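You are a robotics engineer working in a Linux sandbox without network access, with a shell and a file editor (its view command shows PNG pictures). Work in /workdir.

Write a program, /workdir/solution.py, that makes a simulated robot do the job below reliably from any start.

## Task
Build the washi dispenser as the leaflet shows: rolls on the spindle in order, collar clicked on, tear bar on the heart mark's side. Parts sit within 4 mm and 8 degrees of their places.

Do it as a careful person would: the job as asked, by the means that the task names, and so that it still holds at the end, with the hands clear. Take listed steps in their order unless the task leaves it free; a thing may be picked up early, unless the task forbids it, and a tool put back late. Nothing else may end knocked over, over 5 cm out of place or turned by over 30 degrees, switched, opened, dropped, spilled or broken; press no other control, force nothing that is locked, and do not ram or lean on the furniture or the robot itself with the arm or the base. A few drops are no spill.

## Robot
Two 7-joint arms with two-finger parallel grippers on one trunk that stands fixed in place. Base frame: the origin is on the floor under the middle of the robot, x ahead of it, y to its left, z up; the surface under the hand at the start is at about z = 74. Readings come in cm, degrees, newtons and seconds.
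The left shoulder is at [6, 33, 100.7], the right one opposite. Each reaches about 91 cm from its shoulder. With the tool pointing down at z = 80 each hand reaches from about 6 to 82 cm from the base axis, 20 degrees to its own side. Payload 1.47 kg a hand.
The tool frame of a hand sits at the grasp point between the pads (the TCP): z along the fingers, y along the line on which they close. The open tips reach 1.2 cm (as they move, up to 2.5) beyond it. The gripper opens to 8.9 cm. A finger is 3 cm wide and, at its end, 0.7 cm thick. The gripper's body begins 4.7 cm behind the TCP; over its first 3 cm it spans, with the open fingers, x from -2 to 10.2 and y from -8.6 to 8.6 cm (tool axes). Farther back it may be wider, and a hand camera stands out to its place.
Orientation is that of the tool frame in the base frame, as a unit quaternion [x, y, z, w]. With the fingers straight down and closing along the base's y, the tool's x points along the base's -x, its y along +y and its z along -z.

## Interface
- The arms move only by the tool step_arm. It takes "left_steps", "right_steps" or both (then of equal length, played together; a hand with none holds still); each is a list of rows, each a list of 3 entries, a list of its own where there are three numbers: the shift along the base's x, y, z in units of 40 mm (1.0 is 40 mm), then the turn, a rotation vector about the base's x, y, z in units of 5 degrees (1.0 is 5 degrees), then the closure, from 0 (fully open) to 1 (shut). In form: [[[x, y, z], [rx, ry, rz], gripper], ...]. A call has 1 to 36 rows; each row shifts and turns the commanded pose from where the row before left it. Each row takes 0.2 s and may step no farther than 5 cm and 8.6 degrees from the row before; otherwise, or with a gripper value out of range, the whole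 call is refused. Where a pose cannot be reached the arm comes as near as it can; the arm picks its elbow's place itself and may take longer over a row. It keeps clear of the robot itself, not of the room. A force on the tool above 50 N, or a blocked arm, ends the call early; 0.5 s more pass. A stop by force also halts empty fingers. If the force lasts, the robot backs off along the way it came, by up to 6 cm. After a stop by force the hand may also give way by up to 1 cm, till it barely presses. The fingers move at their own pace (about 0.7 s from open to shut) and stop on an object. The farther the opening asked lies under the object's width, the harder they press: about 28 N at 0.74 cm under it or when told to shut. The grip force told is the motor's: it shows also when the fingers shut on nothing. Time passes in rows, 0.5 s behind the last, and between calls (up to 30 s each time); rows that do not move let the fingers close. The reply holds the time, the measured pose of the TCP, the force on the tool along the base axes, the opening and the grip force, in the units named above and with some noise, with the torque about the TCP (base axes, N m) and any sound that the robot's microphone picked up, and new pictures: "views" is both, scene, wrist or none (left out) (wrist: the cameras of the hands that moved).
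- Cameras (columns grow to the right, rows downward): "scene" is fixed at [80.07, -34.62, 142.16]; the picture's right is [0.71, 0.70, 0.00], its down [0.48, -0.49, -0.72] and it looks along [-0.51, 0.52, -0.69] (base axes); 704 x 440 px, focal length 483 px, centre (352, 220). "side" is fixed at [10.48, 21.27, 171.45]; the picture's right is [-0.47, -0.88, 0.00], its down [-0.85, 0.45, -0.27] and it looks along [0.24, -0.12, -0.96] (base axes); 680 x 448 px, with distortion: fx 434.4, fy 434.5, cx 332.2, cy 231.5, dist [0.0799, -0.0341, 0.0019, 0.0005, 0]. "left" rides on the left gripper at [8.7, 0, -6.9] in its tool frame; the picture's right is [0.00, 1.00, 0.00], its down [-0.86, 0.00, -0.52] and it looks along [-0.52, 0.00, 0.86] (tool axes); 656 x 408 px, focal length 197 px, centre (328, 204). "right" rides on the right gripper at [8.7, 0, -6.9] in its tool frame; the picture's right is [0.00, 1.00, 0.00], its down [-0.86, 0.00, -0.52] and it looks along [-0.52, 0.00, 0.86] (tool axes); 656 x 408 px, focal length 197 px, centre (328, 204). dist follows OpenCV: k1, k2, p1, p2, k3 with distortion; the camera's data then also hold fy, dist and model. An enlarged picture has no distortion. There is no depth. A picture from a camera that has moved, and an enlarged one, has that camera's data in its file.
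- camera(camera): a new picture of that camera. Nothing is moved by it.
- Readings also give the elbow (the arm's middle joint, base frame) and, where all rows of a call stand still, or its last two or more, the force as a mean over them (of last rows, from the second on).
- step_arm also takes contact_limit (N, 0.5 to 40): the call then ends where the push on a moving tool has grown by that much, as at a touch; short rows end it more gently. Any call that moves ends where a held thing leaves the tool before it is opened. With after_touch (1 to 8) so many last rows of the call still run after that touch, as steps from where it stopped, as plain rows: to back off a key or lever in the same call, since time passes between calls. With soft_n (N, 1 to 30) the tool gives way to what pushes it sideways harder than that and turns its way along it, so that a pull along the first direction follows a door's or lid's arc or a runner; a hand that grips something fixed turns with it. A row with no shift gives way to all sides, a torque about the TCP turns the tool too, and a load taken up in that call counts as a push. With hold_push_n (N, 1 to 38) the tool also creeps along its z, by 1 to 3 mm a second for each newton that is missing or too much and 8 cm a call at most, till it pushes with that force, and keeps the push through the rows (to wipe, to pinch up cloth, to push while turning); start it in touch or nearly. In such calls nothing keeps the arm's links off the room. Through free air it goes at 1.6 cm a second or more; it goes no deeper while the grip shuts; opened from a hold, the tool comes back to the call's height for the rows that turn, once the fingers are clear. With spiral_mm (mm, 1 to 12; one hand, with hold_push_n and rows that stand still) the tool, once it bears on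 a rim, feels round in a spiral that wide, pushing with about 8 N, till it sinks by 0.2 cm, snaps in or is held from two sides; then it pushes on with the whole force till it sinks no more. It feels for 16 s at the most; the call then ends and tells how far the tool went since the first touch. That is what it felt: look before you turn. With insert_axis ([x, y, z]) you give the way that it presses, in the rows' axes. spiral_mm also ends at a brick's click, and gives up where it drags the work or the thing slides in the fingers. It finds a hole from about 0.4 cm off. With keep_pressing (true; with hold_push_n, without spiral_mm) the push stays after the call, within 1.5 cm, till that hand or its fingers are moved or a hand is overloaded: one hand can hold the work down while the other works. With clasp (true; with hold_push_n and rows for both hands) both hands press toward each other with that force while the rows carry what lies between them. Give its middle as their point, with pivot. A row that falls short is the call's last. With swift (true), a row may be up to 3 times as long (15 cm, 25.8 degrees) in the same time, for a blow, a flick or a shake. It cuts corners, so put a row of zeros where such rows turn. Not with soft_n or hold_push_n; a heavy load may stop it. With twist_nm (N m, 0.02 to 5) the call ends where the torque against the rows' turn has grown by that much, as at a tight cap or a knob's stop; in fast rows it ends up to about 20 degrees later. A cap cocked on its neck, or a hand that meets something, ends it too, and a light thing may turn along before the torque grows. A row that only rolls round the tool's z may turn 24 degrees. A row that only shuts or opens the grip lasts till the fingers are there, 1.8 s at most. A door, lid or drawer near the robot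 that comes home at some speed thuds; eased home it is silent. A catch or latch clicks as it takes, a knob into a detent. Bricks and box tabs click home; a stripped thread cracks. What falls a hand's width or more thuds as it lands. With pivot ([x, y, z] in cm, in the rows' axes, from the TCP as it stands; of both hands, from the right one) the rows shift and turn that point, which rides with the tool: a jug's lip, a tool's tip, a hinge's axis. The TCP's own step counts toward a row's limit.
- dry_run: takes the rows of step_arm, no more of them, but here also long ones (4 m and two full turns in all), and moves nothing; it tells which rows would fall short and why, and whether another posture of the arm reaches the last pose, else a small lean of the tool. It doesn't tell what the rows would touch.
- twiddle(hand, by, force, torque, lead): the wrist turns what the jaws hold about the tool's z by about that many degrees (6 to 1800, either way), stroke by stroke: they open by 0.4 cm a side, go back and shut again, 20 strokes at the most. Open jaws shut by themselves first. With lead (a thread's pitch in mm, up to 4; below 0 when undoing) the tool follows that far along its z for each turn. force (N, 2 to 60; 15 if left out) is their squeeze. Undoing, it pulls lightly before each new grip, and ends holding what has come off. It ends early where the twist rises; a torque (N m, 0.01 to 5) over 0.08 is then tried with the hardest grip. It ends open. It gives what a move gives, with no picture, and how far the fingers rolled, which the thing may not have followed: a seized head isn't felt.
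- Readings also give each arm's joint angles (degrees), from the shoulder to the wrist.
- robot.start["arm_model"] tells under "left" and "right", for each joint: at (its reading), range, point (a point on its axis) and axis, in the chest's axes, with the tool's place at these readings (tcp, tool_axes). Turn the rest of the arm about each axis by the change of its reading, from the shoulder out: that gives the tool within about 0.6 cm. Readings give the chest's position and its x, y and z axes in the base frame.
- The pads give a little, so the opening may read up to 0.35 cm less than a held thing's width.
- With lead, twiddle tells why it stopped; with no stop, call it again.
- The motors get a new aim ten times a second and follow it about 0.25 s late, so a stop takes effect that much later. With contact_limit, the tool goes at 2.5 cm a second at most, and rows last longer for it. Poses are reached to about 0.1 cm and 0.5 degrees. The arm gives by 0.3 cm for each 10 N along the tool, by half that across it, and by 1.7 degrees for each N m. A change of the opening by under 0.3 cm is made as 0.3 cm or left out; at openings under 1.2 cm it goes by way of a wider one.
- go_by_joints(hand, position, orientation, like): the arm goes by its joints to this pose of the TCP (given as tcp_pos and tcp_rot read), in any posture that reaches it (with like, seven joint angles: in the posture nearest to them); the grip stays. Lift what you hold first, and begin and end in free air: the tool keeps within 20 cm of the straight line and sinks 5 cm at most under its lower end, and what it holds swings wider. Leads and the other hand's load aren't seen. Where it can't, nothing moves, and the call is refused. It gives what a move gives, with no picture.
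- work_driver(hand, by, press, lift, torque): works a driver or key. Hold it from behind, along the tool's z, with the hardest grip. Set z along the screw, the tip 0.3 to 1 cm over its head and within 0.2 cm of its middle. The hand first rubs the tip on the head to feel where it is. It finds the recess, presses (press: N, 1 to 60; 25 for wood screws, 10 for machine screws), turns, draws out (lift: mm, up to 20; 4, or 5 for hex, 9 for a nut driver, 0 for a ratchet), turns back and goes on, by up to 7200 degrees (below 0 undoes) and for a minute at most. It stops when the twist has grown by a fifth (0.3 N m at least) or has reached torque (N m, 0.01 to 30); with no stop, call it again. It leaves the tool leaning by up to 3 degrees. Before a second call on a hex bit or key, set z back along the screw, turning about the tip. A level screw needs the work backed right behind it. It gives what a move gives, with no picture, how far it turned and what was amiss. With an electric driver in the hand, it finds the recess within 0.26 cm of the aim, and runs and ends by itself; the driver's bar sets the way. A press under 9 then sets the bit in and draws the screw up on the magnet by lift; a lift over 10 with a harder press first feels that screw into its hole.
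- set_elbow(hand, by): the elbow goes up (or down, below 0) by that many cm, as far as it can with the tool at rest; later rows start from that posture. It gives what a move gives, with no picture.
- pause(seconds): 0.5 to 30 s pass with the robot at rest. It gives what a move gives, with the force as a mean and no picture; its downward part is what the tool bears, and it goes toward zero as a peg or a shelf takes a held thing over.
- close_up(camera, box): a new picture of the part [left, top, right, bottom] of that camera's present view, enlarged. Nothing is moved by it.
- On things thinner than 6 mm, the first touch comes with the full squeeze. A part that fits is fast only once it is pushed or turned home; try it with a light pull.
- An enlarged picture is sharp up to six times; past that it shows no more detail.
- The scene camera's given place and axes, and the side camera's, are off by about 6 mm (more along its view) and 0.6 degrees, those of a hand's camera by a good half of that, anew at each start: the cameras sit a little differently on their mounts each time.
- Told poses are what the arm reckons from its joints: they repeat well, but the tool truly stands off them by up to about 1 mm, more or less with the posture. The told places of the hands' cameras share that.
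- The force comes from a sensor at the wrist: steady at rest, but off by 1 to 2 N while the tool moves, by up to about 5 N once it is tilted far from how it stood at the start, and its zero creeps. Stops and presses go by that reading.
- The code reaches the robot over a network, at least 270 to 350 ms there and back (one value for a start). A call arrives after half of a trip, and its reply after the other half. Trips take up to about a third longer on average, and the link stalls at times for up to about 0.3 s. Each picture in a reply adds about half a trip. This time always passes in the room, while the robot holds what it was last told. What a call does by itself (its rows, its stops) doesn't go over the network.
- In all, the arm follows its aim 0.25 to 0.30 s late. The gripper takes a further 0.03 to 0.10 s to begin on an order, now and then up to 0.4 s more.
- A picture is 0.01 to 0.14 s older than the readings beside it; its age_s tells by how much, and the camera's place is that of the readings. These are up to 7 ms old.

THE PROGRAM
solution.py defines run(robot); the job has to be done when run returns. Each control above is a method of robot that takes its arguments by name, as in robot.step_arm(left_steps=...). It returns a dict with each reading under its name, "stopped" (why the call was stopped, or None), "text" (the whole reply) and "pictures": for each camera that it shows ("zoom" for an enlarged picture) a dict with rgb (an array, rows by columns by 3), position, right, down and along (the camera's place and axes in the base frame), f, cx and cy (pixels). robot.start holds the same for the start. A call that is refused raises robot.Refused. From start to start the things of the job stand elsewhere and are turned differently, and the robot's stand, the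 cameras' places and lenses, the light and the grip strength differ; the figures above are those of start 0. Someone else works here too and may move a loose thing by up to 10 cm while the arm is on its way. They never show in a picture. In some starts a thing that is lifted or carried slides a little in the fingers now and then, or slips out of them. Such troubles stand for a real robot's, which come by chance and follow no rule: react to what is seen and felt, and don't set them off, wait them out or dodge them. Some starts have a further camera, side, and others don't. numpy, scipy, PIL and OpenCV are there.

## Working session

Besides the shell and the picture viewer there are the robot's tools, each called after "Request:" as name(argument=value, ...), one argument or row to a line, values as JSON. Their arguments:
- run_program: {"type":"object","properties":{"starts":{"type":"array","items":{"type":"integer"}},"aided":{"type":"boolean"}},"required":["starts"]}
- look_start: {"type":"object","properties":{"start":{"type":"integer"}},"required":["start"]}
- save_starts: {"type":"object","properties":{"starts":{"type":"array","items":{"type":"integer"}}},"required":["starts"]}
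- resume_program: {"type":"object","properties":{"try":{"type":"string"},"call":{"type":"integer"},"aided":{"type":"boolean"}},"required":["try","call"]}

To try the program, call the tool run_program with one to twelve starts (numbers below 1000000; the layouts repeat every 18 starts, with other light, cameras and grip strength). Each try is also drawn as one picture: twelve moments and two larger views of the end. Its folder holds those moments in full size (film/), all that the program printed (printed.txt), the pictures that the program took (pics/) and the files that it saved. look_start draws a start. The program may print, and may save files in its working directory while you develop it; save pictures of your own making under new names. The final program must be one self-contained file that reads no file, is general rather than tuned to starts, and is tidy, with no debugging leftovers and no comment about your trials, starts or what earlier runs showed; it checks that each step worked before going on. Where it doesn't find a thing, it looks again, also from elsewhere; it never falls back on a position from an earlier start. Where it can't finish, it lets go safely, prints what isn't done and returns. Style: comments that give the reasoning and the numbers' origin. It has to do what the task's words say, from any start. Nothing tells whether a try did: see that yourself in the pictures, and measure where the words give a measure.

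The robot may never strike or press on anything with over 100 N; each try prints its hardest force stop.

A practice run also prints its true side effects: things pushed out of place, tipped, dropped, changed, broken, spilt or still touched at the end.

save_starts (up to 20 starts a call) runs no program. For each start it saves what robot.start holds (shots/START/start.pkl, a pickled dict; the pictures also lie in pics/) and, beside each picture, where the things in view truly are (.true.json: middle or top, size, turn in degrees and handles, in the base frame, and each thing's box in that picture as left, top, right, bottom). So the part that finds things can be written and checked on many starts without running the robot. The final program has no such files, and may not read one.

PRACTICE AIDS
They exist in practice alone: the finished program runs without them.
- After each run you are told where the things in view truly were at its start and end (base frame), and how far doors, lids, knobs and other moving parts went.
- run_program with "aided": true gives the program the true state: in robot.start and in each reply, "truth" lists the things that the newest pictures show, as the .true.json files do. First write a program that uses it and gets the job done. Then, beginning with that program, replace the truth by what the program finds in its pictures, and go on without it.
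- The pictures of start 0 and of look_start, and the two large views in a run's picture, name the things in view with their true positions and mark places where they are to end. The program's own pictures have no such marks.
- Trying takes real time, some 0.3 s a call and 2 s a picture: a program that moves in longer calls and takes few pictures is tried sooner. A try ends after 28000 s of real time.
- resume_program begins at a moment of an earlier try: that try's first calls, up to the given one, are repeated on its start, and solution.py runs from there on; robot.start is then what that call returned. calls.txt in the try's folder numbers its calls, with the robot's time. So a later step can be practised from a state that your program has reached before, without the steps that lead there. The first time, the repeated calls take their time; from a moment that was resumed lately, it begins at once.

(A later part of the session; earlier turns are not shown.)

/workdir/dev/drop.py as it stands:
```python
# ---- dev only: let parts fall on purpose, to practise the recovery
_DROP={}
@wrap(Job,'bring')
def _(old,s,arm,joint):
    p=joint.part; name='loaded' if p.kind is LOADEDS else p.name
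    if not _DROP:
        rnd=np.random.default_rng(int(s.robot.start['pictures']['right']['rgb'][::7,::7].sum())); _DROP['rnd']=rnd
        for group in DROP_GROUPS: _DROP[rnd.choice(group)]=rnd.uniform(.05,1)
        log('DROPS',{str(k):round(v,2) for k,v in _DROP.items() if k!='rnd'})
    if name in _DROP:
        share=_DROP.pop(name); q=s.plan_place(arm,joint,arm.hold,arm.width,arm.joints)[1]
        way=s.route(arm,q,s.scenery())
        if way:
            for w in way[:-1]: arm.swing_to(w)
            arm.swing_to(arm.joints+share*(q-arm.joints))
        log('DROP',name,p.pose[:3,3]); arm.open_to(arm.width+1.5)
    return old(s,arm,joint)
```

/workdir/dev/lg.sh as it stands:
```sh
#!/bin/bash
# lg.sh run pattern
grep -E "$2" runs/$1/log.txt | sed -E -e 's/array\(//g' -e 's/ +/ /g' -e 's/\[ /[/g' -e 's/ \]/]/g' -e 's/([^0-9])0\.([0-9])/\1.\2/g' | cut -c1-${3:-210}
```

Request:
run_program(
  starts=[360,361,362,363,365,366,367,369,370,373,374,375],
)

```text
start 360: the program ran to its end; ended at 1192 s after 616 calls; force stops 0; side effects: none; picture: runs/024_start360/film.png
truly, at the start (base frame, cm): dispenser cheek middle [30.2, 31.4, 78.7], turned -90.0 degrees; dispenser cheek middle [36.2, 31.4, 78.7], turned -90.0 degrees; tear bar middle [45.7, 31.0, 76.5], turned -90.0 degrees; roll spindle middle [47.1, 18.9, 76.7], turned -54.0 degrees; washi roll middle [27.4, -0.7, 75.8], turned 68.0 degrees; washi roll middle [41.9, -12.3, 75.8], turned 45.0 degrees; washi roll middle [54.1, 17.2, 75.8], turned -68.0 degrees; washi roll middle [51.7, -11.3, 75.8], turned 38.0 degrees; washi roll middle [29.5, -14.0, 75.8], turned 162.0 degrees; spindle collar middle [53.6, 0.7, 75.6], turned 45.0 degrees; dispenser base middle [34.2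, 12.0, 76.0], turned -90.0 degrees; dispenser kit board middle [39.2, 12.0, 75.4], turned -90.0 degrees; dispenser leaflet middle [71.3, 11.1, 87.3], turned -86.0 degrees; yellow t-shirt middle [61.4, 53.3, 77.7], its own corners (two of the hem, then the upper outer ends) [[62.8, 48.4, 74.5], [56.8, 50.2, 74.6], [52.7, 53.1, 74.5], [62.7, 56.8, 74.6]], the middle of its top edge [56.8, 51.5, 79.1], 18% lying open; t-shirt basket middle [60.2, 53.0, 77.2], turned 0.0 degrees; folded teal t-shirt middle [58.2, -28.4, 77.0], turned -89.0 degrees
truly, at the end (base frame, cm): dispenser cheek middle [34.4, 17.5, 79.0], turned 0.0 degrees; dispenser cheek middle [34.3, 6.5, 79.0], turned 0.0 degrees; tear bar middle [31.2, 12.0, 80.3], turned -90.0 degrees; roll spindle middle [35.7, 12.0, 81.0], turned 0.0 degrees; washi roll middle [35.7, 15.2, 81.0], turned 180.0 degrees; washi roll middle [35.7, 13.4, 81.0], turned 179.0 degrees; washi roll middle [35.7, 11.9, 81.0], turned 0.0 degrees; washi roll middle [35.7, 10.4, 81.0], turned 180.0 degrees; washi roll middle [35.6, 8.9, 81.0], turned 180.0 degrees; spindle collar middle [35.6, 7.5, 81.0], turned 0.0 degrees; dispenser base middle [34.2, 12.0, 76.0], turned -90.0 degrees; dispenser kit board middle [39.2, 12.0, 75.4], turned -90.0 degrees; folded teal t-shirt middle [58.2, -28.4, 77.0], turned -89.0 degrees; folded teal t-shirt middle [58.8, -27.9, 75.0], turned -91.0 degrees
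the spindle has left the fingers
the first cheek has left the fingers
the fingers had no room at the first cheek
the fingers had no room at the first cheek
the fingers had no room at the first cheek
the fingers had no room at the first cheek
the fingers had no room at the first cheek
the tear bar has left the fingers
The dispenser is built.

start 361: the program ran to its end; ended at 689 s after 425 calls; force stops 0; side effects: none; picture: runs/024_start361/film.png
truly, at the start (base frame, cm): dispenser cheek middle [45.2, 21.4, 78.7], turned -90.0 degrees; dispenser cheek middle [51.2, 21.4, 78.7], turned -90.0 degrees; tear bar middle [60.7, 21.0, 76.5], turned -90.0 degrees; roll spindle middle [76.7, -17.4, 75.6], turned -140.0 degrees; washi roll middle [62.5, -19.9, 75.8], turned 98.0 degrees; washi roll middle [46.0, -11.4, 75.8], turned -104.0 degrees; washi roll middle [65.9, 1.9, 75.8], turned 8.0 degrees; washi roll middle [58.8, 1.7, 75.8], turned -7.0 degrees; washi roll middle [39.9, 5.5, 75.8], turned 29.0 degrees; spindle collar middle [46.5, -24.1, 75.6], turned 116.0 degrees; dispenser base middle [49.2, 2.0, 76.0], turned -90.0 degrees; dispenser kit board middle [54.2, 2.0, 75.4], turned -90.0 degrees; folded teal t-shirt middle [73.2, -38.4, 77.0], turned -89.0 degrees
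truly, at the end (base frame, cm): dispenser cheek middle [45.2, 21.4, 78.7], turned -90.0 degrees; dispenser cheek middle [51.2, 21.4, 78.7], turned -90.0 degrees; tear bar middle [60.7, 21.0, 76.5], turned -90.0 degrees; roll spindle middle [80.2, -19.6, 75.7], turned -85.0 degrees; washi roll middle [62.5, -19.9, 75.8], turned 98.0 degrees; washi roll middle [46.0, -11.4, 75.8], turned -104.0 degrees; washi roll middle [65.9, 1.9, 75.8], turned 8.0 degrees; washi roll middle [58.8, 1.7, 75.8], turned -7.0 degrees; washi roll middle [39.9, 5.5, 75.8], turned 29.0 degrees; spindle collar middle [46.5, -24.1, 75.6], turned 116.0 degrees
the spindle has left the fingers
the fingers had no room at the spindle
the fingers had no room at the spindle
the fingers had no room at the spindle
the fingers had no room at the spindle
the fingers had no room at the spindle
the fingers had no room at the spindle
the fingers had no room at the spindle
Not done: stand the spindle up; thread the pink roll; thread the teal roll; thread the orange roll; thread the purple roll; thread the black roll; click the collar on; find the heart mark; set the first cheek in; set the second cheek in; lay the spindle in the notches; set the tear bar in; check the dispenser

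start 362: the program ran to its end; ended at 950 s after 495 calls; force stops 0; side effects: none; picture: runs/024_start362/film.png
truly, at the start (base frame, cm): dispenser cheek middle [40.2, 16.4, 78.7], turned -90.0 degrees; dispenser cheek middle [46.2, 16.4, 78.7], turned -90.0 degrees; tear bar middle [55.7, 16.0, 76.5], turned -90.0 degrees; roll spindle middle [48.8, 9.2, 77.2], turned 141.0 degrees; washi roll middle [33.3, -13.4, 75.5], turned 127.0 degrees; washi roll middle [55.4, -26.3, 75.8], turned 124.0 degrees; washi roll middle [64.7, 0.2, 75.6], turned 50.0 degrees; washi roll middle [63.0, -15.7, 75.8], turned 82.0 degrees; washi roll middle [55.9, 0.7, 75.8], turned 136.0 degrees; spindle collar middle [53.4, -6.8, 75.6], turned -81.0 degrees; dispenser base middle [44.2, -3.0, 76.0], turned -90.0 degrees; dispenser kit board middle [49.2, -3.0, 75.4], turned -90.0 degrees; yellow t-shirt middle [71.4, 38.3, 77.7], its own corners (two of the hem, then the upper outer ends) [[72.8, 33.4, 74.5], [66.8, 35.2, 74.6], [62.7, 38.1, 74.5], [72.7, 41.8, 74.6]], the middle of its top edge [66.8, 36.5, 79.1], 18% lying open; dispenser leaflet middle [83.1, -1.6, 87.3], turned -78.0 degrees
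truly, at the end (base frame, cm): dispenser cheek middle [44.3, 2.5, 79.0], turned 0.0 degrees; dispenser cheek middle [44.3, -8.6, 79.0], turned 0.0 degrees; tear bar middle [41.2, -3.0, 80.3], turned -90.0 degrees; roll spindle middle [45.6, -2.9, 81.0], turned 180.0 degrees; washi roll middle [45.6, 0.2, 81.0], turned 180.0 degrees; washi roll middle [45.6, -1.4, 81.0], turned -1.0 degrees; washi roll middle [45.6, -3.0, 81.0], turned 179.0 degrees; washi roll middle [45.6, -4.6, 81.0], turned 179.0 degrees; washi roll middle [45.5, -6.1, 81.0], turned 180.0 degrees; spindle collar middle [45.5, -7.4, 81.0], turned 0.0 degrees
the pink roll has left the fingers
the first cheek has left the fingers
the spindle has left the fingers
The dispenser is built.

start 363: the program ran to its end; ended at 834 s after 428 calls; force stops 0; side effects: none; picture: runs/024_start363/film.png
truly, at the start (base frame, cm): dispenser cheek middle [45.2, 16.4, 78.7], turned -90.0 degrees; dispenser cheek middle [51.2, 16.4, 78.7], turned -90.0 degrees; tear bar middle [60.7, 16.0, 76.5], turned -90.0 degrees; roll spindle middle [69.8, -24.9, 80.5], turned -163.0 degrees; washi roll middle [38.6, -31.4, 75.3], turned -53.0 degrees; washi roll middle [48.5, -25.0, 75.8], turned -29.0 degrees; washi roll middle [47.7, -17.4, 75.8], turned 119.0 degrees; washi roll middle [56.5, -19.5, 75.8], turned 124.0 degrees; washi roll middle [38.0, -10.2, 75.4], turned 151.0 degrees; spindle collar middle [61.4, -0.6, 75.6], turned -23.0 degrees; dispenser base middle [49.2, -3.0, 76.0], turned -90.0 degrees; dispenser kit board middle [54.2, -3.0, 75.4], turned -90.0 degrees
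truly, at the end (base frame, cm): dispenser cheek middle [49.3, 2.6, 79.0], turned 0.0 degrees; dispenser cheek middle [49.3, -8.5, 79.0], turned 0.0 degrees; tear bar middle [46.2, -3.0, 80.3], turned -90.0 degrees; roll spindle middle [50.5, -3.0, 81.0], turned -180.0 degrees; washi roll middle [50.5, 0.1, 81.0], turned 0.0 degrees; washi roll middle [50.5, -1.6, 81.0], turned 180.0 degrees; washi roll middle [50.5, -3.1, 81.0], turned 0.0 degrees; washi roll middle [50.5, -4.7, 81.0], turned 0.0 degrees; washi roll middle [50.5, -6.2, 81.0], turned 0.0 degrees; spindle collar middle [50.5, -7.5, 81.0], turned -180.0 degrees
the black roll has left the fingers
the second cheek has left the fingers
the tear bar has left the fingers
The dispenser is built.

start 365: the program ran to its end; ended at 1032 s after 542 calls; force stops 0; side effects: none; picture: runs/024_start365/film.png
truly, at the start (base frame, cm): dispenser cheek middle [30.2, 21.4, 78.7], turned -90.0 degrees; dispenser cheek middle [36.2, 21.4, 78.7], turned -90.0 degrees; tear bar middle [45.7, 21.0, 76.5], turned -90.0 degrees; roll spindle middle [41.1, 16.5, 76.7], turned 175.0 degrees; washi roll middle [52.4, -18.2, 75.8], turned -170.0 degrees; washi roll middle [31.9, -22.7, 75.8], turned -17.0 degrees; washi roll middle [45.6, 2.4, 75.8], turned 179.0 degrees; washi roll middle [55.0, -11.2, 75.5], turned -24.0 degrees; washi roll middle [39.5, -10.1, 75.8], turned 78.0 degrees; spindle collar middle [26.2, -10.2, 75.6], turned -23.0 degrees; dispenser base middle [34.2, 2.0, 76.0], turned -90.0 degrees; dispenser kit board middle [39.2, 2.0, 75.4], turned -90.0 degrees; dispenser leaflet middle [72.9, 2.7, 87.3], turned -93.0 degrees; folded teal t-shirt middle [58.2, -38.4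, 77.0], turned -89.0 degrees; yellow t-shirt middle [61.4, 43.3, 77.7], its own corners (two of the hem, then the upper outer ends) [[62.8, 38.4, 74.5], [56.8, 40.2, 74.6], [52.7, 43.1, 74.5], [62.7, 46.8, 74.6]], the middle of its top edge [56.8, 41.5, 79.1], 18% lying open; t-shirt basket middle [60.2, 43.0, 77.2], turned 0.0 degrees
truly, at the end (base frame, cm): dispenser cheek middle [34.3, 7.6, 79.0], turned 0.0 degrees; dispenser cheek middle [34.3, -3.6, 79.0], turned 0.0 degrees; tear bar middle [31.3, 2.0, 80.4], turned -90.0 degrees; roll spindle middle [35.7, 2.1, 81.0], turned 180.0 degrees; washi roll middle [35.7, 5.2, 81.0], turned -177.0 degrees; washi roll middle [35.7, 3.7, 81.0], turned 1.0 degrees; washi roll middle [35.7, 2.1, 81.0], turned 180.0 degrees; washi roll middle [35.7, 0.6, 81.0], turned 0.0 degrees; washi roll middle [35.6, -0.9, 81.0], turned 180.0 degrees; spindle collar middle [35.6, -2.4, 81.1], turned 0.0 degrees; folded teal t-shirt middle [58.2, -38.4, 77.0], turned -89.0 degrees; folded teal t-shirt middle [58.8, -37.9, 75.0], turned -91.0 degrees; yellow t-shirt middle [61.4, 43.3, 77.7], its own corners (two of the hem, then the upper outer ends) [[62.8, 38.4, 74.5], [56.8, 40.2, 74.6], [52.7, 43.1, 74.5], [62.7, 46.8, 74.6]], the middle of its top edge [56.8, 41.5, 79.1], 18% lying open
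the pink roll has left the fingers
the second cheek has left the fingers
the spindle has left the fingers
not seen in place: second cheek
The dispenser is built.

start 366: the program ran to its end; ended at 2292 s after 1394 calls; force stops 0; side effects: washi spindle on the floor; washi roll pink on the floor; washi roll teal on the floor; washi roll orange on the floor; washi roll purple on the floor; washi roll black on the floor; picture: runs/024_start366/film.png
truly, at the start (base frame, cm): dispenser cheek middle [35.2, 16.4, 78.7], turned -90.0 degrees; dispenser cheek middle [41.2, 16.4, 78.7], turned -90.0 degrees; tear bar middle [50.7, 16.0, 76.5], turned -90.0 degrees; roll spindle middle [57.1, -3.9, 76.5], turned -96.0 degrees; washi roll middle [31.2, -24.7, 75.8], turned 103.0 degrees; washi roll middle [52.9, -26.4, 75.8], turned -42.0 degrees; washi roll middle [28.4, -2.9, 75.5], turned 41.0 degrees; washi roll middle [55.5, -16.9, 75.8], turned 7.0 degrees; washi roll middle [48.3, -14.7, 75.8], turned -40.0 degrees; spindle collar middle [30.1, 7.1, 75.6], turned 143.0 degrees; dispenser base middle [39.2, -3.0, 76.0], turned -90.0 degrees; dispenser kit board middle [44.2, -3.0, 75.4], turned -90.0 degrees
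truly, at the end (base frame, cm): dispenser cheek middle [39.3, 2.6, 79.0], turned 0.0 degrees; dispenser cheek middle [39.3, -8.5, 79.0], turned 0.0 degrees; tear bar middle [50.7, 16.0, 76.5], turned -90.0 degrees; roll spindle middle [25.0, -34.5, 2.0], turned -88.0 degrees; washi roll middle [21.9, -34.6, 2.1], turned -87.0 degrees; washi roll middle [23.4, -34.6, 2.0], turned 93.0 degrees; washi roll middle [24.9, -34.4, 2.0], turned -87.0 degrees; washi roll middle [26.4, -34.4, 2.1], turned 92.0 degrees; washi roll middle [27.9, -34.4, 2.1], turned -87.0 degrees; spindle collar middle [29.5, -34.3, 2.0], turned -89.0 degrees
the spindle has left the fingers
the first cheek has left the fingers
the spindle has left the fingers
not found: spindle
not found: spindle
not found: spindle
not found: spindle
not found: spindle
not found: spindle
not found: spindle
Not done: lay the spindle in the notches; set the tear bar in; check the dispenser

start 367: the program ran to its end; ended at 863 s after 464 calls; force stops 0; side effects: none; picture: runs/024_start367/film.png
truly, at the start (base frame, cm): dispenser cheek middle [30.2, 16.4, 78.7], turned -90.0 degrees; dispenser cheek middle [36.2, 16.4, 78.7], turned -90.0 degrees; tear bar middle [45.7, 16.0, 76.5], turned -90.0 degrees; roll spindle middle [44.1, -3.5, 76.7], turned -41.0 degrees; washi roll middle [28.0, -28.3, 75.8], turned -4.0 degrees; washi roll middle [52.8, -15.0, 75.8], turned -93.0 degrees; washi roll middle [38.4, -27.1, 75.8], turned -134.0 degrees; washi roll middle [25.3, 0.7, 75.8], turned -80.0 degrees; washi roll middle [45.2, -17.0, 75.8], turned 130.0 degrees; spindle collar middle [23.9, -17.6, 75.5], turned -77.0 degrees; dispenser kit board middle [39.2, -3.0, 75.4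], turned -90.0 degrees; dispenser base middle [34.2, -3.0, 76.0], turned -90.0 degrees; folded teal t-shirt middle [58.2, -43.4, 77.0], turned -89.0 degrees; folded teal t-shirt middle [58.8, -42.8, 75.0], turned -91.0 degrees; dispenser leaflet middle [73.4, -3.9, 87.3], turned -86.0 degrees; yellow t-shirt middle [61.3, 38.3, 77.7], its own corners (two of the hem, then the upper outer ends) [[62.8, 33.5, 74.5], [56.8, 35.2, 74.6], [52.6, 38.1, 74.5], [62.6, 41.8, 74.6]], the middle of its top edge [56.8, 36.5, 79.1], 18% lying open
truly, at the end (base frame, cm): dispenser cheek middle [34.3, 2.6, 79.0], turned 0.0 degrees; dispenser cheek middle [34.3, -8.5, 79.0], turned 0.0 degrees; tear bar middle [31.2, -2.9, 80.3], turned -90.0 degrees; roll spindle middle [35.6, -2.9, 81.0], turned 180.0 degrees; washi roll middle [35.7, 0.2, 81.0], turned 0.0 degrees; washi roll middle [35.7, -1.6, 81.0], turned 179.0 degrees; washi roll middle [35.6, -3.1, 81.0], turned -1.0 degrees; washi roll middle [35.6, -4.6, 81.0], turned 180.0 degrees; washi roll middle [35.6, -6.1, 81.0], turned 0.0 degrees; spindle collar middle [35.6, -7.4, 81.0], turned 180.0 degrees; folded teal t-shirt middle [58.2, -43.4, 77.0], turned -89.0 degrees; yellow t-shirt middle [61.3, 38.3, 77.7], its own corners (two of the hem, then the upper outer ends) [[62.8, 33.5, 74.5], [56.8, 35.2, 74.6], [52.6, 38.1, 74.5], [62.6, 41.8, 74.6]], the middle of its top edge [56.8, 36.5, 79.1], 18% lying open; t-shirt basket middle [60.2, 38.0, 77.2], turned 0.0 degrees; folded teal t-shirt middle [58.8, -42.8, 75.0], turned -91.0 degrees; dispenser base middle [34.2, -3.0, 76.0], turned -90.0 degrees
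the orange roll has left the fingers
the first cheek has left the fingers
the tear bar has left the fingers
the fingers closed to 0.0 cm on the tear bar
The dispenser is built.

start 369: the program ran to its end; ended at 1285 s after 648 calls; force stops 0; side effects: none; picture: runs/024_start369/film.png
truly, at the start (base frame, cm): dispenser cheek middle [40.2, 26.4, 78.7], turned -90.0 degrees; dispenser cheek middle [46.2, 26.4, 78.7], turned -90.0 degrees; tear bar middle [55.7, 26.0, 76.5], turned -90.0 degrees; roll spindle middle [56.0, 15.4, 76.7], turned -105.0 degrees; washi roll middle [37.2, -19.2, 75.8], turned -38.0 degrees; washi roll middle [63.9, -5.2, 75.8], turned -71.0 degrees; washi roll middle [34.4, 9.0, 75.8], turned 129.0 degrees; washi roll middle [34.3, -8.9, 75.8], turned -175.0 degrees; washi roll middle [56.6, 7.3, 75.8], turned 176.0 degrees; spindle collar middle [53.2, -8.9, 75.6], turned -112.0 degrees; dispenser base middle [44.2, 7.0, 76.0], turned -90.0 degrees; dispenser kit board middle [49.2, 7.0, 75.4], turned -90.0 degrees
truly, at the end (base frame, cm): dispenser cheek middle [44.3, 12.5, 79.0], turned 0.0 degrees; dispenser cheek middle [44.3, 1.4, 79.0], turned 0.0 degrees; tear bar middle [41.3, 7.0, 80.3], turned -90.0 degrees; roll spindle middle [45.7, 6.9, 81.0], turned 180.0 degrees; washi roll middle [45.7, 9.8, 81.0], turned -1.0 degrees; washi roll middle [45.6, 8.2, 81.0], turned 0.0 degrees; washi roll middle [45.6, 6.7, 81.0], turned 0.0 degrees; washi roll middle [45.7, 5.2, 81.0], turned 180.0 degrees; washi roll middle [45.6, 3.7, 81.0], turned 180.0 degrees; spindle collar middle [45.6, 2.4, 81.0], turned 180.0 degrees; dispenser base middle [44.2, 7.0, 76.0], turned -90.0 degrees
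the spindle has shifted too far in the fingers
the collar has left the fingers
the first cheek has left the fingers
the fingers had no room at the first cheek
the fingers had no room at the first cheek
the fingers had no room at the first cheek
the fingers had no room at the first cheek
the fingers had no room at the first cheek
the spindle has left the fingers
The dispenser is built.

start 370: the program ran to its end; ended at 1002 s after 525 calls; force stops 0; side effects: none; picture: runs/024_start370/film.png
truly, at the start (base frame, cm): dispenser cheek middle [30.2, 16.4, 78.7], turned -90.0 degrees; dispenser cheek middle [36.2, 16.4, 78.7], turned -90.0 degrees; tear bar middle [45.7, 16.0, 76.5], turned -90.0 degrees; roll spindle middle [45.8, -18.5, 76.7], turned 173.0 degrees; washi roll middle [39.0, -17.6, 75.8], turned 38.0 degrees; washi roll middle [52.9, -21.5, 75.8], turned 12.0 degrees; washi roll middle [34.4, -26.0, 75.8], turned 73.0 degrees; washi roll middle [25.6, -13.3, 75.8], turned 0.0 degrees; washi roll middle [24.9, -6.2, 75.8], turned 107.0 degrees; spindle collar middle [46.1, 2.5, 75.6], turned -150.0 degrees; folded teal t-shirt middle [58.2, -43.4, 77.0], turned -89.0 degrees; folded teal t-shirt middle [58.8, -42.9, 75.0], turned -91.0 degrees; dispenser kit board middle [39.2, -3.0, 75.4], turned -90.0 degrees; dispenser base middle [34.2, -3.0, 76.0], turned -90.0 degrees; yellow t-shirt middle [61.4, 38.3, 77.7], its own corners (two of the hem, then the upper outer ends) [[62.8, 33.4, 74.5], [56.8, 35.2, 74.6], [52.7, 38.1, 74.5], [62.7, 41.8, 74.6]], the middle of its top edge [56.8, 36.5, 79.1], 18% lying open; t-shirt basket middle [60.2, 38.0, 77.2], turned 0.0 degrees
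truly, at the end (base frame, cm): dispenser cheek middle [32.1, 7.7, 75.3], turned 10.0 degrees; dispenser cheek middle [34.3, -8.6, 79.0], turned 0.0 degrees; tear bar middle [45.7, 16.0, 76.5], turned -90.0 degrees; roll spindle middle [49.2, -8.5, 81.9], turned -176.0 degrees; washi roll middle [49.3, -8.5, 78.8], turned 47.0 degrees; washi roll middle [49.2, -8.5, 80.3], turned 42.0 degrees; washi roll middle [49.2, -8.5, 81.8], turned 129.0 degrees; washi roll middle [49.2, -8.5, 83.3], turned 42.0 degrees; washi roll middle [49.2, -8.5, 84.8], turned 160.0 degrees; spindle collar middle [49.2, -8.5, 86.5], turned -135.0 degrees; folded teal t-shirt middle [58.2, -43.4, 77.0], turned -89.0 degrees; yellow t-shirt middle [61.4, 38.3, 77.7], its own corners (two of the hem, then the upper outer ends) [[62.8, 33.4, 74.5], [56.8, 35.2, 74.6], [52.7, 38.1, 74.5], [62.7, 41.8, 74.6]], the middle of its top edge [56.8, 36.5, 79.1], 18% lying open; t-shirt basket middle [60.2, 38.0, 77.2], turned 0.0 degrees; folded teal t-shirt middle [58.8, -42.9, 75.0], turned -91.0 degrees
the spindle has left the fingers
the fingers closed to 2.8 cm on the collar
the second cheek has left the fingers
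the fingers had no room at the second cheek
the fingers had no room at the second cheek
the fingers had no room at the second cheek
the fingers had no room at the second cheek
the fingers had no room at the second cheek
the fingers had no room at the second cheek
the fingers had no room at the second cheek
Not done: set the second cheek in; lay the spindle in the notches; set the tear bar in; check the dispenser

start 373: the program ran to its end; ended at 1139 s after 556 calls; force stops 0; side effects: none; picture: runs/024_start373/film.png
truly, at the start (base frame, cm): dispenser cheek middle [30.2, 11.4, 78.7], turned -90.0 degrees; dispenser cheek middle [36.2, 11.4, 78.7], turned -90.0 degrees; tear bar middle [45.7, 11.0, 76.5], turned -90.0 degrees; roll spindle middle [36.3, -28.6, 76.7], turned -68.0 degrees; washi roll middle [25.4, -23.5, 75.8], turned 119.0 degrees; washi roll middle [23.8, -12.6, 75.7], turned -127.0 degrees; washi roll middle [44.6, -21.5, 75.8], turned -38.0 degrees; washi roll middle [24.5, 4.3, 75.8], turned 51.0 degrees; washi roll middle [52.7, -22.5, 75.8], turned -101.0 degrees; spindle collar middle [48.9, -6.7, 75.6], turned -33.0 degrees; dispenser base middle [34.2, -8.0, 76.0], turned -90.0 degrees; dispenser kit board middle [39.2, -8.0, 75.4], turned -90.0 degrees; dispenser leaflet middle [72.4, -10.3, 87.3], turned -91.0 degrees; folded teal t-shirt middle [58.2, -48.4, 77.0], turned -89.0 degrees
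truly, at the end (base frame, cm): dispenser cheek middle [34.3, -2.4, 79.0], turned 0.0 degrees; dispenser cheek middle [34.3, -13.6, 79.0], turned 0.0 degrees; tear bar middle [31.2, -8.0, 80.3], turned -90.0 degrees; roll spindle middle [35.6, -8.0, 81.0], turned 0.0 degrees; washi roll middle [35.6, -4.8, 81.0], turned 180.0 degrees; washi roll middle [35.6, -6.3, 81.0], turned 180.0 degrees; washi roll middle [35.5, -7.9, 81.0], turned -1.0 degrees; washi roll middle [35.6, -9.5, 81.0], turned -1.0 degrees; washi roll middle [35.5, -11.0, 81.0], turned 0.0 degrees; spindle collar middle [35.5, -12.5, 81.0], turned 0.0 degrees; dispenser base middle [34.2, -8.0, 76.0], turned -90.0 degrees; yellow t-shirt middle [61.3, 33.3, 77.7], its own corners (two of the hem, then the upper outer ends) [[62.8, 28.5, 74.5], [56.8, 30.2, 74.6], [52.6, 33.1, 74.5], [62.6, 36.8, 74.6]], the middle of its top edge [56.8, 31.5, 79.1], 18% lying open; t-shirt basket middle [60.2, 33.0, 77.2], turned 0.0 degrees; dispenser kit board middle [39.2, -8.0, 75.4], turned -90.0 degrees; folded teal t-shirt middle [58.2, -48.4, 77.0], turned -89.0 degrees
the left hand was stopped 0.7 cm short
the left hand was stopped 0.6 cm short
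the pink roll has left the fingers
the first cheek has left the fingers
the spindle has left the fingers
The dispenser is built.

start 374: the program ran to its end; ended at 1049 s after 595 calls; force stops 0; side effects: none; picture: runs/024_start374/film.png
truly, at the start (base frame, cm): dispenser cheek middle [30.2, 31.4, 78.7], turned -90.0 degrees; dispenser cheek middle [36.2, 31.4, 78.7], turned -90.0 degrees; tear bar middle [45.7, 31.0, 76.5], turned -90.0 degrees; roll spindle middle [42.6, -11.8, 76.7], turned 47.0 degrees; washi roll middle [30.9, -0.7, 75.8], turned -97.0 degrees; washi roll middle [52.9, -6.1, 75.8], turned 172.0 degrees; washi roll middle [53.6, 0.3, 75.8], turned 85.0 degrees; washi roll middle [23.2, -3.4, 75.5], turned 81.0 degrees; washi roll middle [52.5, 21.6, 75.8], turned -151.0 degrees; spindle collar middle [42.6, -1.8, 75.6], turned 16.0 degrees; dispenser base middle [34.2, 12.0, 76.0], turned -90.0 degrees; dispenser kit board middle [39.2, 12.0, 75.4], turned -90.0 degrees; dispenser leaflet middle [71.7, 14.1, 87.3], turned -93.0 degrees; folded teal t-shirt middle [58.2, -28.4, 77.0], turned -89.0 degrees; folded teal t-shirt middle [58.8, -27.9, 75.0], turned -91.0 degrees; yellow t-shirt middle [61.4, 53.3, 77.7], its own corners (two of the hem, then the upper outer ends) [[62.8, 48.4, 74.5], [56.8, 50.2, 74.6], [52.7, 53.1, 74.5], [62.7, 56.8, 74.6]], the middle of its top edge [56.8, 51.5, 79.1], 18% lying open
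truly, at the end (base frame, cm): dispenser cheek middle [30.2, 31.4, 78.7], turned -90.0 degrees; dispenser cheek middle [39.7, 19.5, 79.3], turned -70.0 degrees; tear bar middle [45.7, 31.0, 76.5], turned -90.0 degrees; roll spindle middle [49.2, 6.5, 81.9], turned 59.0 degrees; washi roll middle [49.3, 6.5, 78.8], turned -55.0 degrees; washi roll middle [49.2, 6.6, 80.3], turned -174.0 degrees; washi roll middle [49.2, 6.5, 81.8], turned 109.0 degrees; washi roll middle [49.3, 6.5, 83.3], turned 169.0 degrees; washi roll middle [49.2, 6.5, 84.8], turned -148.0 degrees; spindle collar middle [49.2, 6.5, 86.5], turned 30.0 degrees; dispenser base middle [34.2, 12.0, 76.0], turned -90.0 degrees; dispenser kit board middle [39.2, 12.0, 75.4], turned -90.0 degrees; folded teal t-shirt middle [58.2, -28.4, 77.0], turned -89.0 degrees; folded teal t-shirt middle [58.8, -27.9, 75.0], turned -91.0 degrees
the black roll has left the fingers
the first cheek has left the fingers
the fingers closed to 0.0 cm on the first cheek
the fingers closed to 0.0 cm on the first cheek
the first cheek is no longer where it was
the fingers had no room at the first cheek
the fingers had no room at the first cheek
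the fingers had no room at the first cheek
the fingers had no room at the first cheek
Not done: set the first cheek in; set the second cheek in; lay the spindle in the notches; set the tear bar in; check the dispenser

start 375: the program ran to its end; ended at 1835 s after 1272 calls; force stops 0; side effects: none; picture: runs/024_start375/film.png
truly, at the start (base frame, cm): dispenser cheek middle [45.2, 16.4, 78.7], turned -90.0 degrees; dispenser cheek middle [51.2, 16.4, 78.7], turned -90.0 degrees; tear bar middle [60.7, 16.0, 76.5], turned -90.0 degrees; roll spindle middle [58.9, 4.7, 76.7], turned 55.0 degrees; washi roll middle [42.0, -24.6, 75.8], turned 89.0 degrees; washi roll middle [55.7, -20.1, 75.8], turned 62.0 degrees; washi roll middle [65.8, -24.1, 75.8], turned 142.0 degrees; washi roll middle [44.3, -14.2, 75.8], turned 113.0 degrees; washi roll middle [59.9, -12.3, 75.8], turned 91.0 degrees; spindle collar middle [69.9, -15.3, 75.3], turned 117.0 degrees; dispenser base middle [49.2, -3.0, 76.0], turned -90.0 degrees; dispenser kit board middle [54.2, -3.0, 75.4], turned -90.0 degrees; folded teal t-shirt middle [73.2, -43.4, 77.0], turned -89.0 degrees; folded teal t-shirt middle [73.8, -42.8, 75.0], turned -91.0 degrees
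truly, at the end (base frame, cm): dispenser cheek middle [45.2, 16.4, 78.7], turned -90.0 degrees; dispenser cheek middle [51.2, 16.4, 78.7], turned -90.0 degrees; tear bar middle [60.7, 16.0, 76.5], turned -90.0 degrees; roll spindle middle [64.2, -8.4, 81.9], turned 119.0 degrees; washi roll middle [64.1, -8.4, 78.8], turned 104.0 degrees; washi roll middle [64.2, -8.4, 80.3], turned 39.0 degrees; washi roll middle [64.1, -8.5, 81.8], turned 165.0 degrees; washi roll middle [64.2, -8.4, 83.3], turned 157.0 degrees; washi roll middle [64.1, -8.4, 84.8], turned 120.0 degrees; spindle collar middle [72.5, 2.6, 75.9], turned 116.0 degrees
the collar has left the fingers
not found: collar
not found: collar
not found: collar
not found: collar
not found: collar
not found: collar
not found: collar
Not done: click the collar on; find the heart mark; set the first cheek in; set the second cheek in; lay the spindle in the notches; set the tear bar in; check the dispenser
```

```bash
cd /workdir; for r in 360 361 369 370 374; do echo == $r; dev/lg.sh 024_start$r 'DROP |PLAND|PLAN none|PLANH|push.*: 7|VERIFY (first|second|spindle)' 170 | tail -22; done
```

```text
== 360
[642s #334] VERIFY first cheek [38.88 24.37 75.88] [.09 1.87]
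[642s #334] PLAN none first cheek [38.88 24.35 75.96] [72.29 -22.65 -16.15] .0s
[642s #334] PLAND first cheek left [38.09 22.67 79.26] [-4. 0. 0.] .6s
[660s #339] push {'hold_push_n': 7} [34.63 22.7 79.22] [4.2, 2.1, 7.9]
[682s #352] VERIFY first cheek [36.64 24.19 75.91] [.05 .38]
[682s #352] PLAN none first cheek [36.59 24.19 75.9] [73.19 -22.07 -17.39] .0s
[682s #352] PLAND first cheek left [35.79 22.51 79.17] [4. 0. 0.] .6s
[698s #357] push {'hold_push_n': 7} [39.79 22.61 79.25] [-2.4, 1.3, 5.6]
[732s #378] VERIFY first cheek [37.76 24.16 75.87] [.03 .58]
[732s #378] PLAN none first cheek [37.75 24.18 75.88] [73.48 -20.08 -15.87] .1s
[732s #378] PLAND first cheek left [37.02 22.47 79.16] [4. 0. 0.] 2.1s
[750s #383] push {'hold_push_n': 7} [41. 22.38 79.33] [-.1, -.4, 1.8]
[784s #405] VERIFY first cheek [38.73 24.3 75.78] [.07 1.05]
[784s #405] PLAN none first cheek [38.77 24.36 75.76] [69.7 -13.26 -18.5] .1s
[784s #405] PLAND first cheek left [38.15 22.65 79.2] [9.4 -3.42 0.] 1.6s
[804s #410] push {'hold_push_n': 7} [47.6 19.13 78.07] [-2.9, .9, 6.6]
[844s #436] VERIFY first cheek [34.61 25.48 79.08] REFUTED
[867s #449] VERIFY first cheek [43.46 23.33 75.35] [.05 1.7]
[867s #449] PLANH first cheek left 7.1 [42.19 10.68 91.29] [0. 0. 4.69] [0. 0. -1.] 2.6s
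[867s #449] PLANH first cheek left 7.1 [42.22 -2.32 91.29] [0. 0. 4.69] [0. 0. -1.] 1.6s
[890s #458] PLANH first cheek left 7.1 [42.19 10.54 91.25] [0. 0. 4.69] [0. 0. -1.] 2.0s
[1090s #561] DROP tear bar [31.24 12.01 84.91]
== 361
[150s #85] VERIFY spindle [76.53 -17.29 75.74] [.11 1.38]
[184s #97] DROP spindle [56.67 -33.98 114.65]
[269s #163] VERIFY spindle [80.12 -19.63 75.73] [.13 .96]
[269s #163] PLAN none spindle [80.21 -19.71 75.68] [-5.55 92.95 5.44] 3.4s
[269s #163] PLAND spindle 4.3s
[338s #207] PLAN none spindle [80.51 -19.4 75.69] [-5.24 92.81 5.13] 1.9s
[338s #207] PLAND spindle 5.1s
[403s #250] PLAN none spindle [80.57 -19.44 75.69] [-5.26 92.77 5.15] 1.9s
[403s #250] PLAND spindle 6.6s
[468s #293] PLAN none spindle [80.56 -19.4 75.68] [-5.27 92.72 5.17] 2.3s
[468s #293] PLAND spindle 7.0s
[536s #336] PLAN none spindle [80.5 -19.33 75.79] [-6.27 91.3 6.35] 3.5s
[536s #336] PLAND spindle 10.8s
[604s #379] PLAN none spindle [80.52 -19.38 75.68] [-5.3 92.79 5.19] 2.5s
[604s #379] PLAND spindle 6.0s
[676s #422] PLAN none spindle [80.54 -19.41 75.68] [-5.28 92.8 5.17] 6.6s
[676s #422] PLAND spindle 11.8s
== 369
[754s #389] PLAND first cheek right [38.32 18.9 78.92] [4. 0. 0.] 1.7s
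[776s #395] push {'hold_push_n': 7} [42.3 18.84 78.81] [.3, -.9, -.3]
[814s #417] VERIFY first cheek [37.29 20.52 75.37] [1.23 5.65]
[814s #417] PLAN none first cheek [37.76 20.31 76.49] [102.11 11.85 19.66] .0s
[814s #417] PLAND first cheek left [38.46 18.56 78.9] [4. 0. 0.] 1.0s
[834s #422] push {'hold_push_n': 7} [42.45 18.57 78.94] [.3, -.6, .5]
[872s #445] VERIFY first cheek [38.07 20.07 76.38] [.18 1.57]
[872s #445] PLAN none first cheek [38.15 19.99 76.51] [102.47 16.32 21.52] .0s
[872s #445] PLAND first cheek left [38.97 18.3 78.89] [4. 0. 0.] .7s
[891s #450] push {'hold_push_n': 7} [43.03 18.39 79.12] [.0, .1, 2.8]
[922s #471] VERIFY first cheek [39.31 19.73 76.38] [.12 1.08]
[922s #471] PLAN none first cheek [39.39 19.79 76.46] [101.76 16.85 22.6] .0s
[922s #471] PLAND first cheek right [40.24 18.1 78.86] [4. 0. 0.] .6s
[944s #477] push {'hold_push_n': 7} [44.14 18.14 79.14] [-3.0, -2.7, 6.7]
[977s #499] VERIFY first cheek [41.15 19.86 76.43] [.08 1.04]
[977s #499] PLANH first cheek right 6.0 [52.28 -12.74 85.29] [0. 0. 4.69] [0. 0. -1.] .8s
[977s #499] PLANH first cheek right 6.0 [52.28 -12.74 85.29] [0. 0. 4.69] [0. 0. -1.] .9s
[977s #499] PLANH first cheek left 6.1 [42.28 -7.39 85.29] [0. 0. 4.69] [0. 0. -1.] .9s
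[977s #499] PLANH first cheek left 6.1 [42.28 -7.39 85.29] [0. 0. 4.69] [0. 0. -1.] 1.0s
[1003s #509] PLANH first cheek right 6.2 [42.21 .35 85.23] [0. 0. 4.69] [0. 0. -1.] .8s
[1134s #574] DROP loaded [45.69 6.97 86.28]
[1151s #585] VERIFY spindle [45.58 6.92 82.62] [.05 .75]
== 370
[690s #377] PLAND second cheek right [33.59 6.09 79.38] [3.76 1.37 0.] 1.0s
[711s #383] push {'hold_push_n': 7} [37.31 7.39 79.03] [-2.4, .6, 4.3]
[747s #404] VERIFY second cheek [33.75 7.89 75.84] [.11 .32]
[747s #404] PLAN none second cheek [33.66 7.82 75.85] [67.4 1.06 .11] .1s
[747s #404] PLAND second cheek right [33.74 6.05 79.4] [-3.76 1.37 0.] 2.1s
[768s #410] push {'hold_push_n': 7} [30.02 7.48 79.08] [2.8, .7, 5.2]
[804s #431] VERIFY second cheek [32.74 8.27 75.79] [.06 .27]
[804s #431] PLAN none second cheek [32.79 8.28 75.8] [69.34 1.02 .35] .1s
[804s #431] PLAND second cheek right [32.88 6.48 79.28] [3.76 1.37 0.] .8s
[825s #437] push {'hold_push_n': 7} [36.61 7.79 79.] [-2.8, .3, 5.2]
[861s #458] VERIFY second cheek [33.12 8.43 75.79] [.04 .21]
[861s #458] PLAN none second cheek [33.15 8.4 75.8] [69.7 .89 .35] .1s
[861s #458] PLAND second cheek right [33.23 6.6 79.27] [-3.76 1.37 0.] 2.2s
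[880s #464] push {'hold_push_n': 7} [29.3 7.9 78.97] [-.2, .0, -.1]
[912s #485] VERIFY second cheek [32.84 8.89 75.77] [.06 .47]
[912s #485] PLAN none second cheek [32.82 8.83 75.78] [71.02 2.33 2.18] .0s
[912s #485] PLAND second cheek right [32.97 7.02 79.21] [3.76 1.37 0.] 1.2s
[932s #491] push {'hold_push_n': 7} [36.79 8.34 79.2] [-1.4, .0, 4.0]
[965s #512] VERIFY second cheek [33.18 9.03 75.76] [.09 .35]
[965s #512] PLAN none second cheek [33.09 9. 75.75] [71.45 2.34 2.19] .0s
[965s #512] PLAND second cheek right [33.24 7.18 79.17] [-4. 0. 0.] .7s
[986s #518] push {'hold_push_n': 7} [29.27 7.14 79.05] [-.3, .1, -.4]
== 374
[121s #61] VERIFY spindle [42.61 -11.8 76.72] [.12 .38]
[425s #213] DROP black roll [52.17 18.45 93.44]
[597s #310] DROP first cheek [37.48 25.36 82.99]
[629s #333] VERIFY first cheek [39.43 20.45 76.47] REFUTED
[678s #366] VERIFY first cheek [38.22 28.74 77.42] REFUTED
[713s #389] VERIFY first cheek [37.71 31.01 74.63] REFUTED
[761s #419] VERIFY first cheek [39.13 20.37 77.17] REFUTED
[816s #451] VERIFY first cheek [19.71 -16.53 76.35] REFUTED
[842s #468] VERIFY first cheek [32.94 26.33 76.43] REFUTED
[878s #490] VERIFY first cheek [23.96 -11.61 77.37] REFUTED
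[900s #505] VERIFY first cheek [13.68 45.97 76.25] REFUTED
[919s #518] VERIFY first cheek [19.73 28.47 75.44] [.62 28.77]
[1000s #563] VERIFY first cheek [20.79 27.4 77.16] [.5 7.92]
[1021s #576] VERIFY first cheek [21.55 26.94 76.56] [.37 24.48]
[1021s #576] PLAN none first cheek [21.25 27.07 76.73] [-50.49 94.58 93.62] .0s
[1021s #576] PLAND first cheek 1.3s
[1029s #582] PLAN none first cheek [21.56 27.01 76.54] [-53.92 91.15 90.01] .1s
[1029s #582] PLAND first cheek 2.4s
[1036s #587] PLAN none first cheek [21.55 26.87 76.58] [-53.68 90.97 90.08] .0s
[1036s #587] PLAND first cheek 1.7s
[1042s #592] PLAN none first cheek [21.56 26.7 76.6] [-53.72 91.02 90.06] .0s
[1042s #592] PLAND first cheek 1.7s
```

```bash
cd /workdir && ls && wc -l src/*.py && cat mk.sh
```

```text
dev
mk.sh
mont.py
pics
runs
shots
solution.py
src
start0
tr.py
v
   261 src/10_geometry.py
    89 src/20_parts.py
   286 src/30_vision.py
   223 src/40_arm.py
   115 src/45_kinds.py
   165 src/50_place.py
   278 src/60_survey.py
   646 src/70_job.py
  2063 total
#!/bin/bash
cd /workdir
cat src/*.py dev/tail.py > solution.py
if [ -n "$1" ]; then echo "DROP_GROUPS=$1" >> solution.py; cat dev/drop.py >> solution.py; fi
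python3 -c "import ast;ast.parse(open('solution.py').read())"
```

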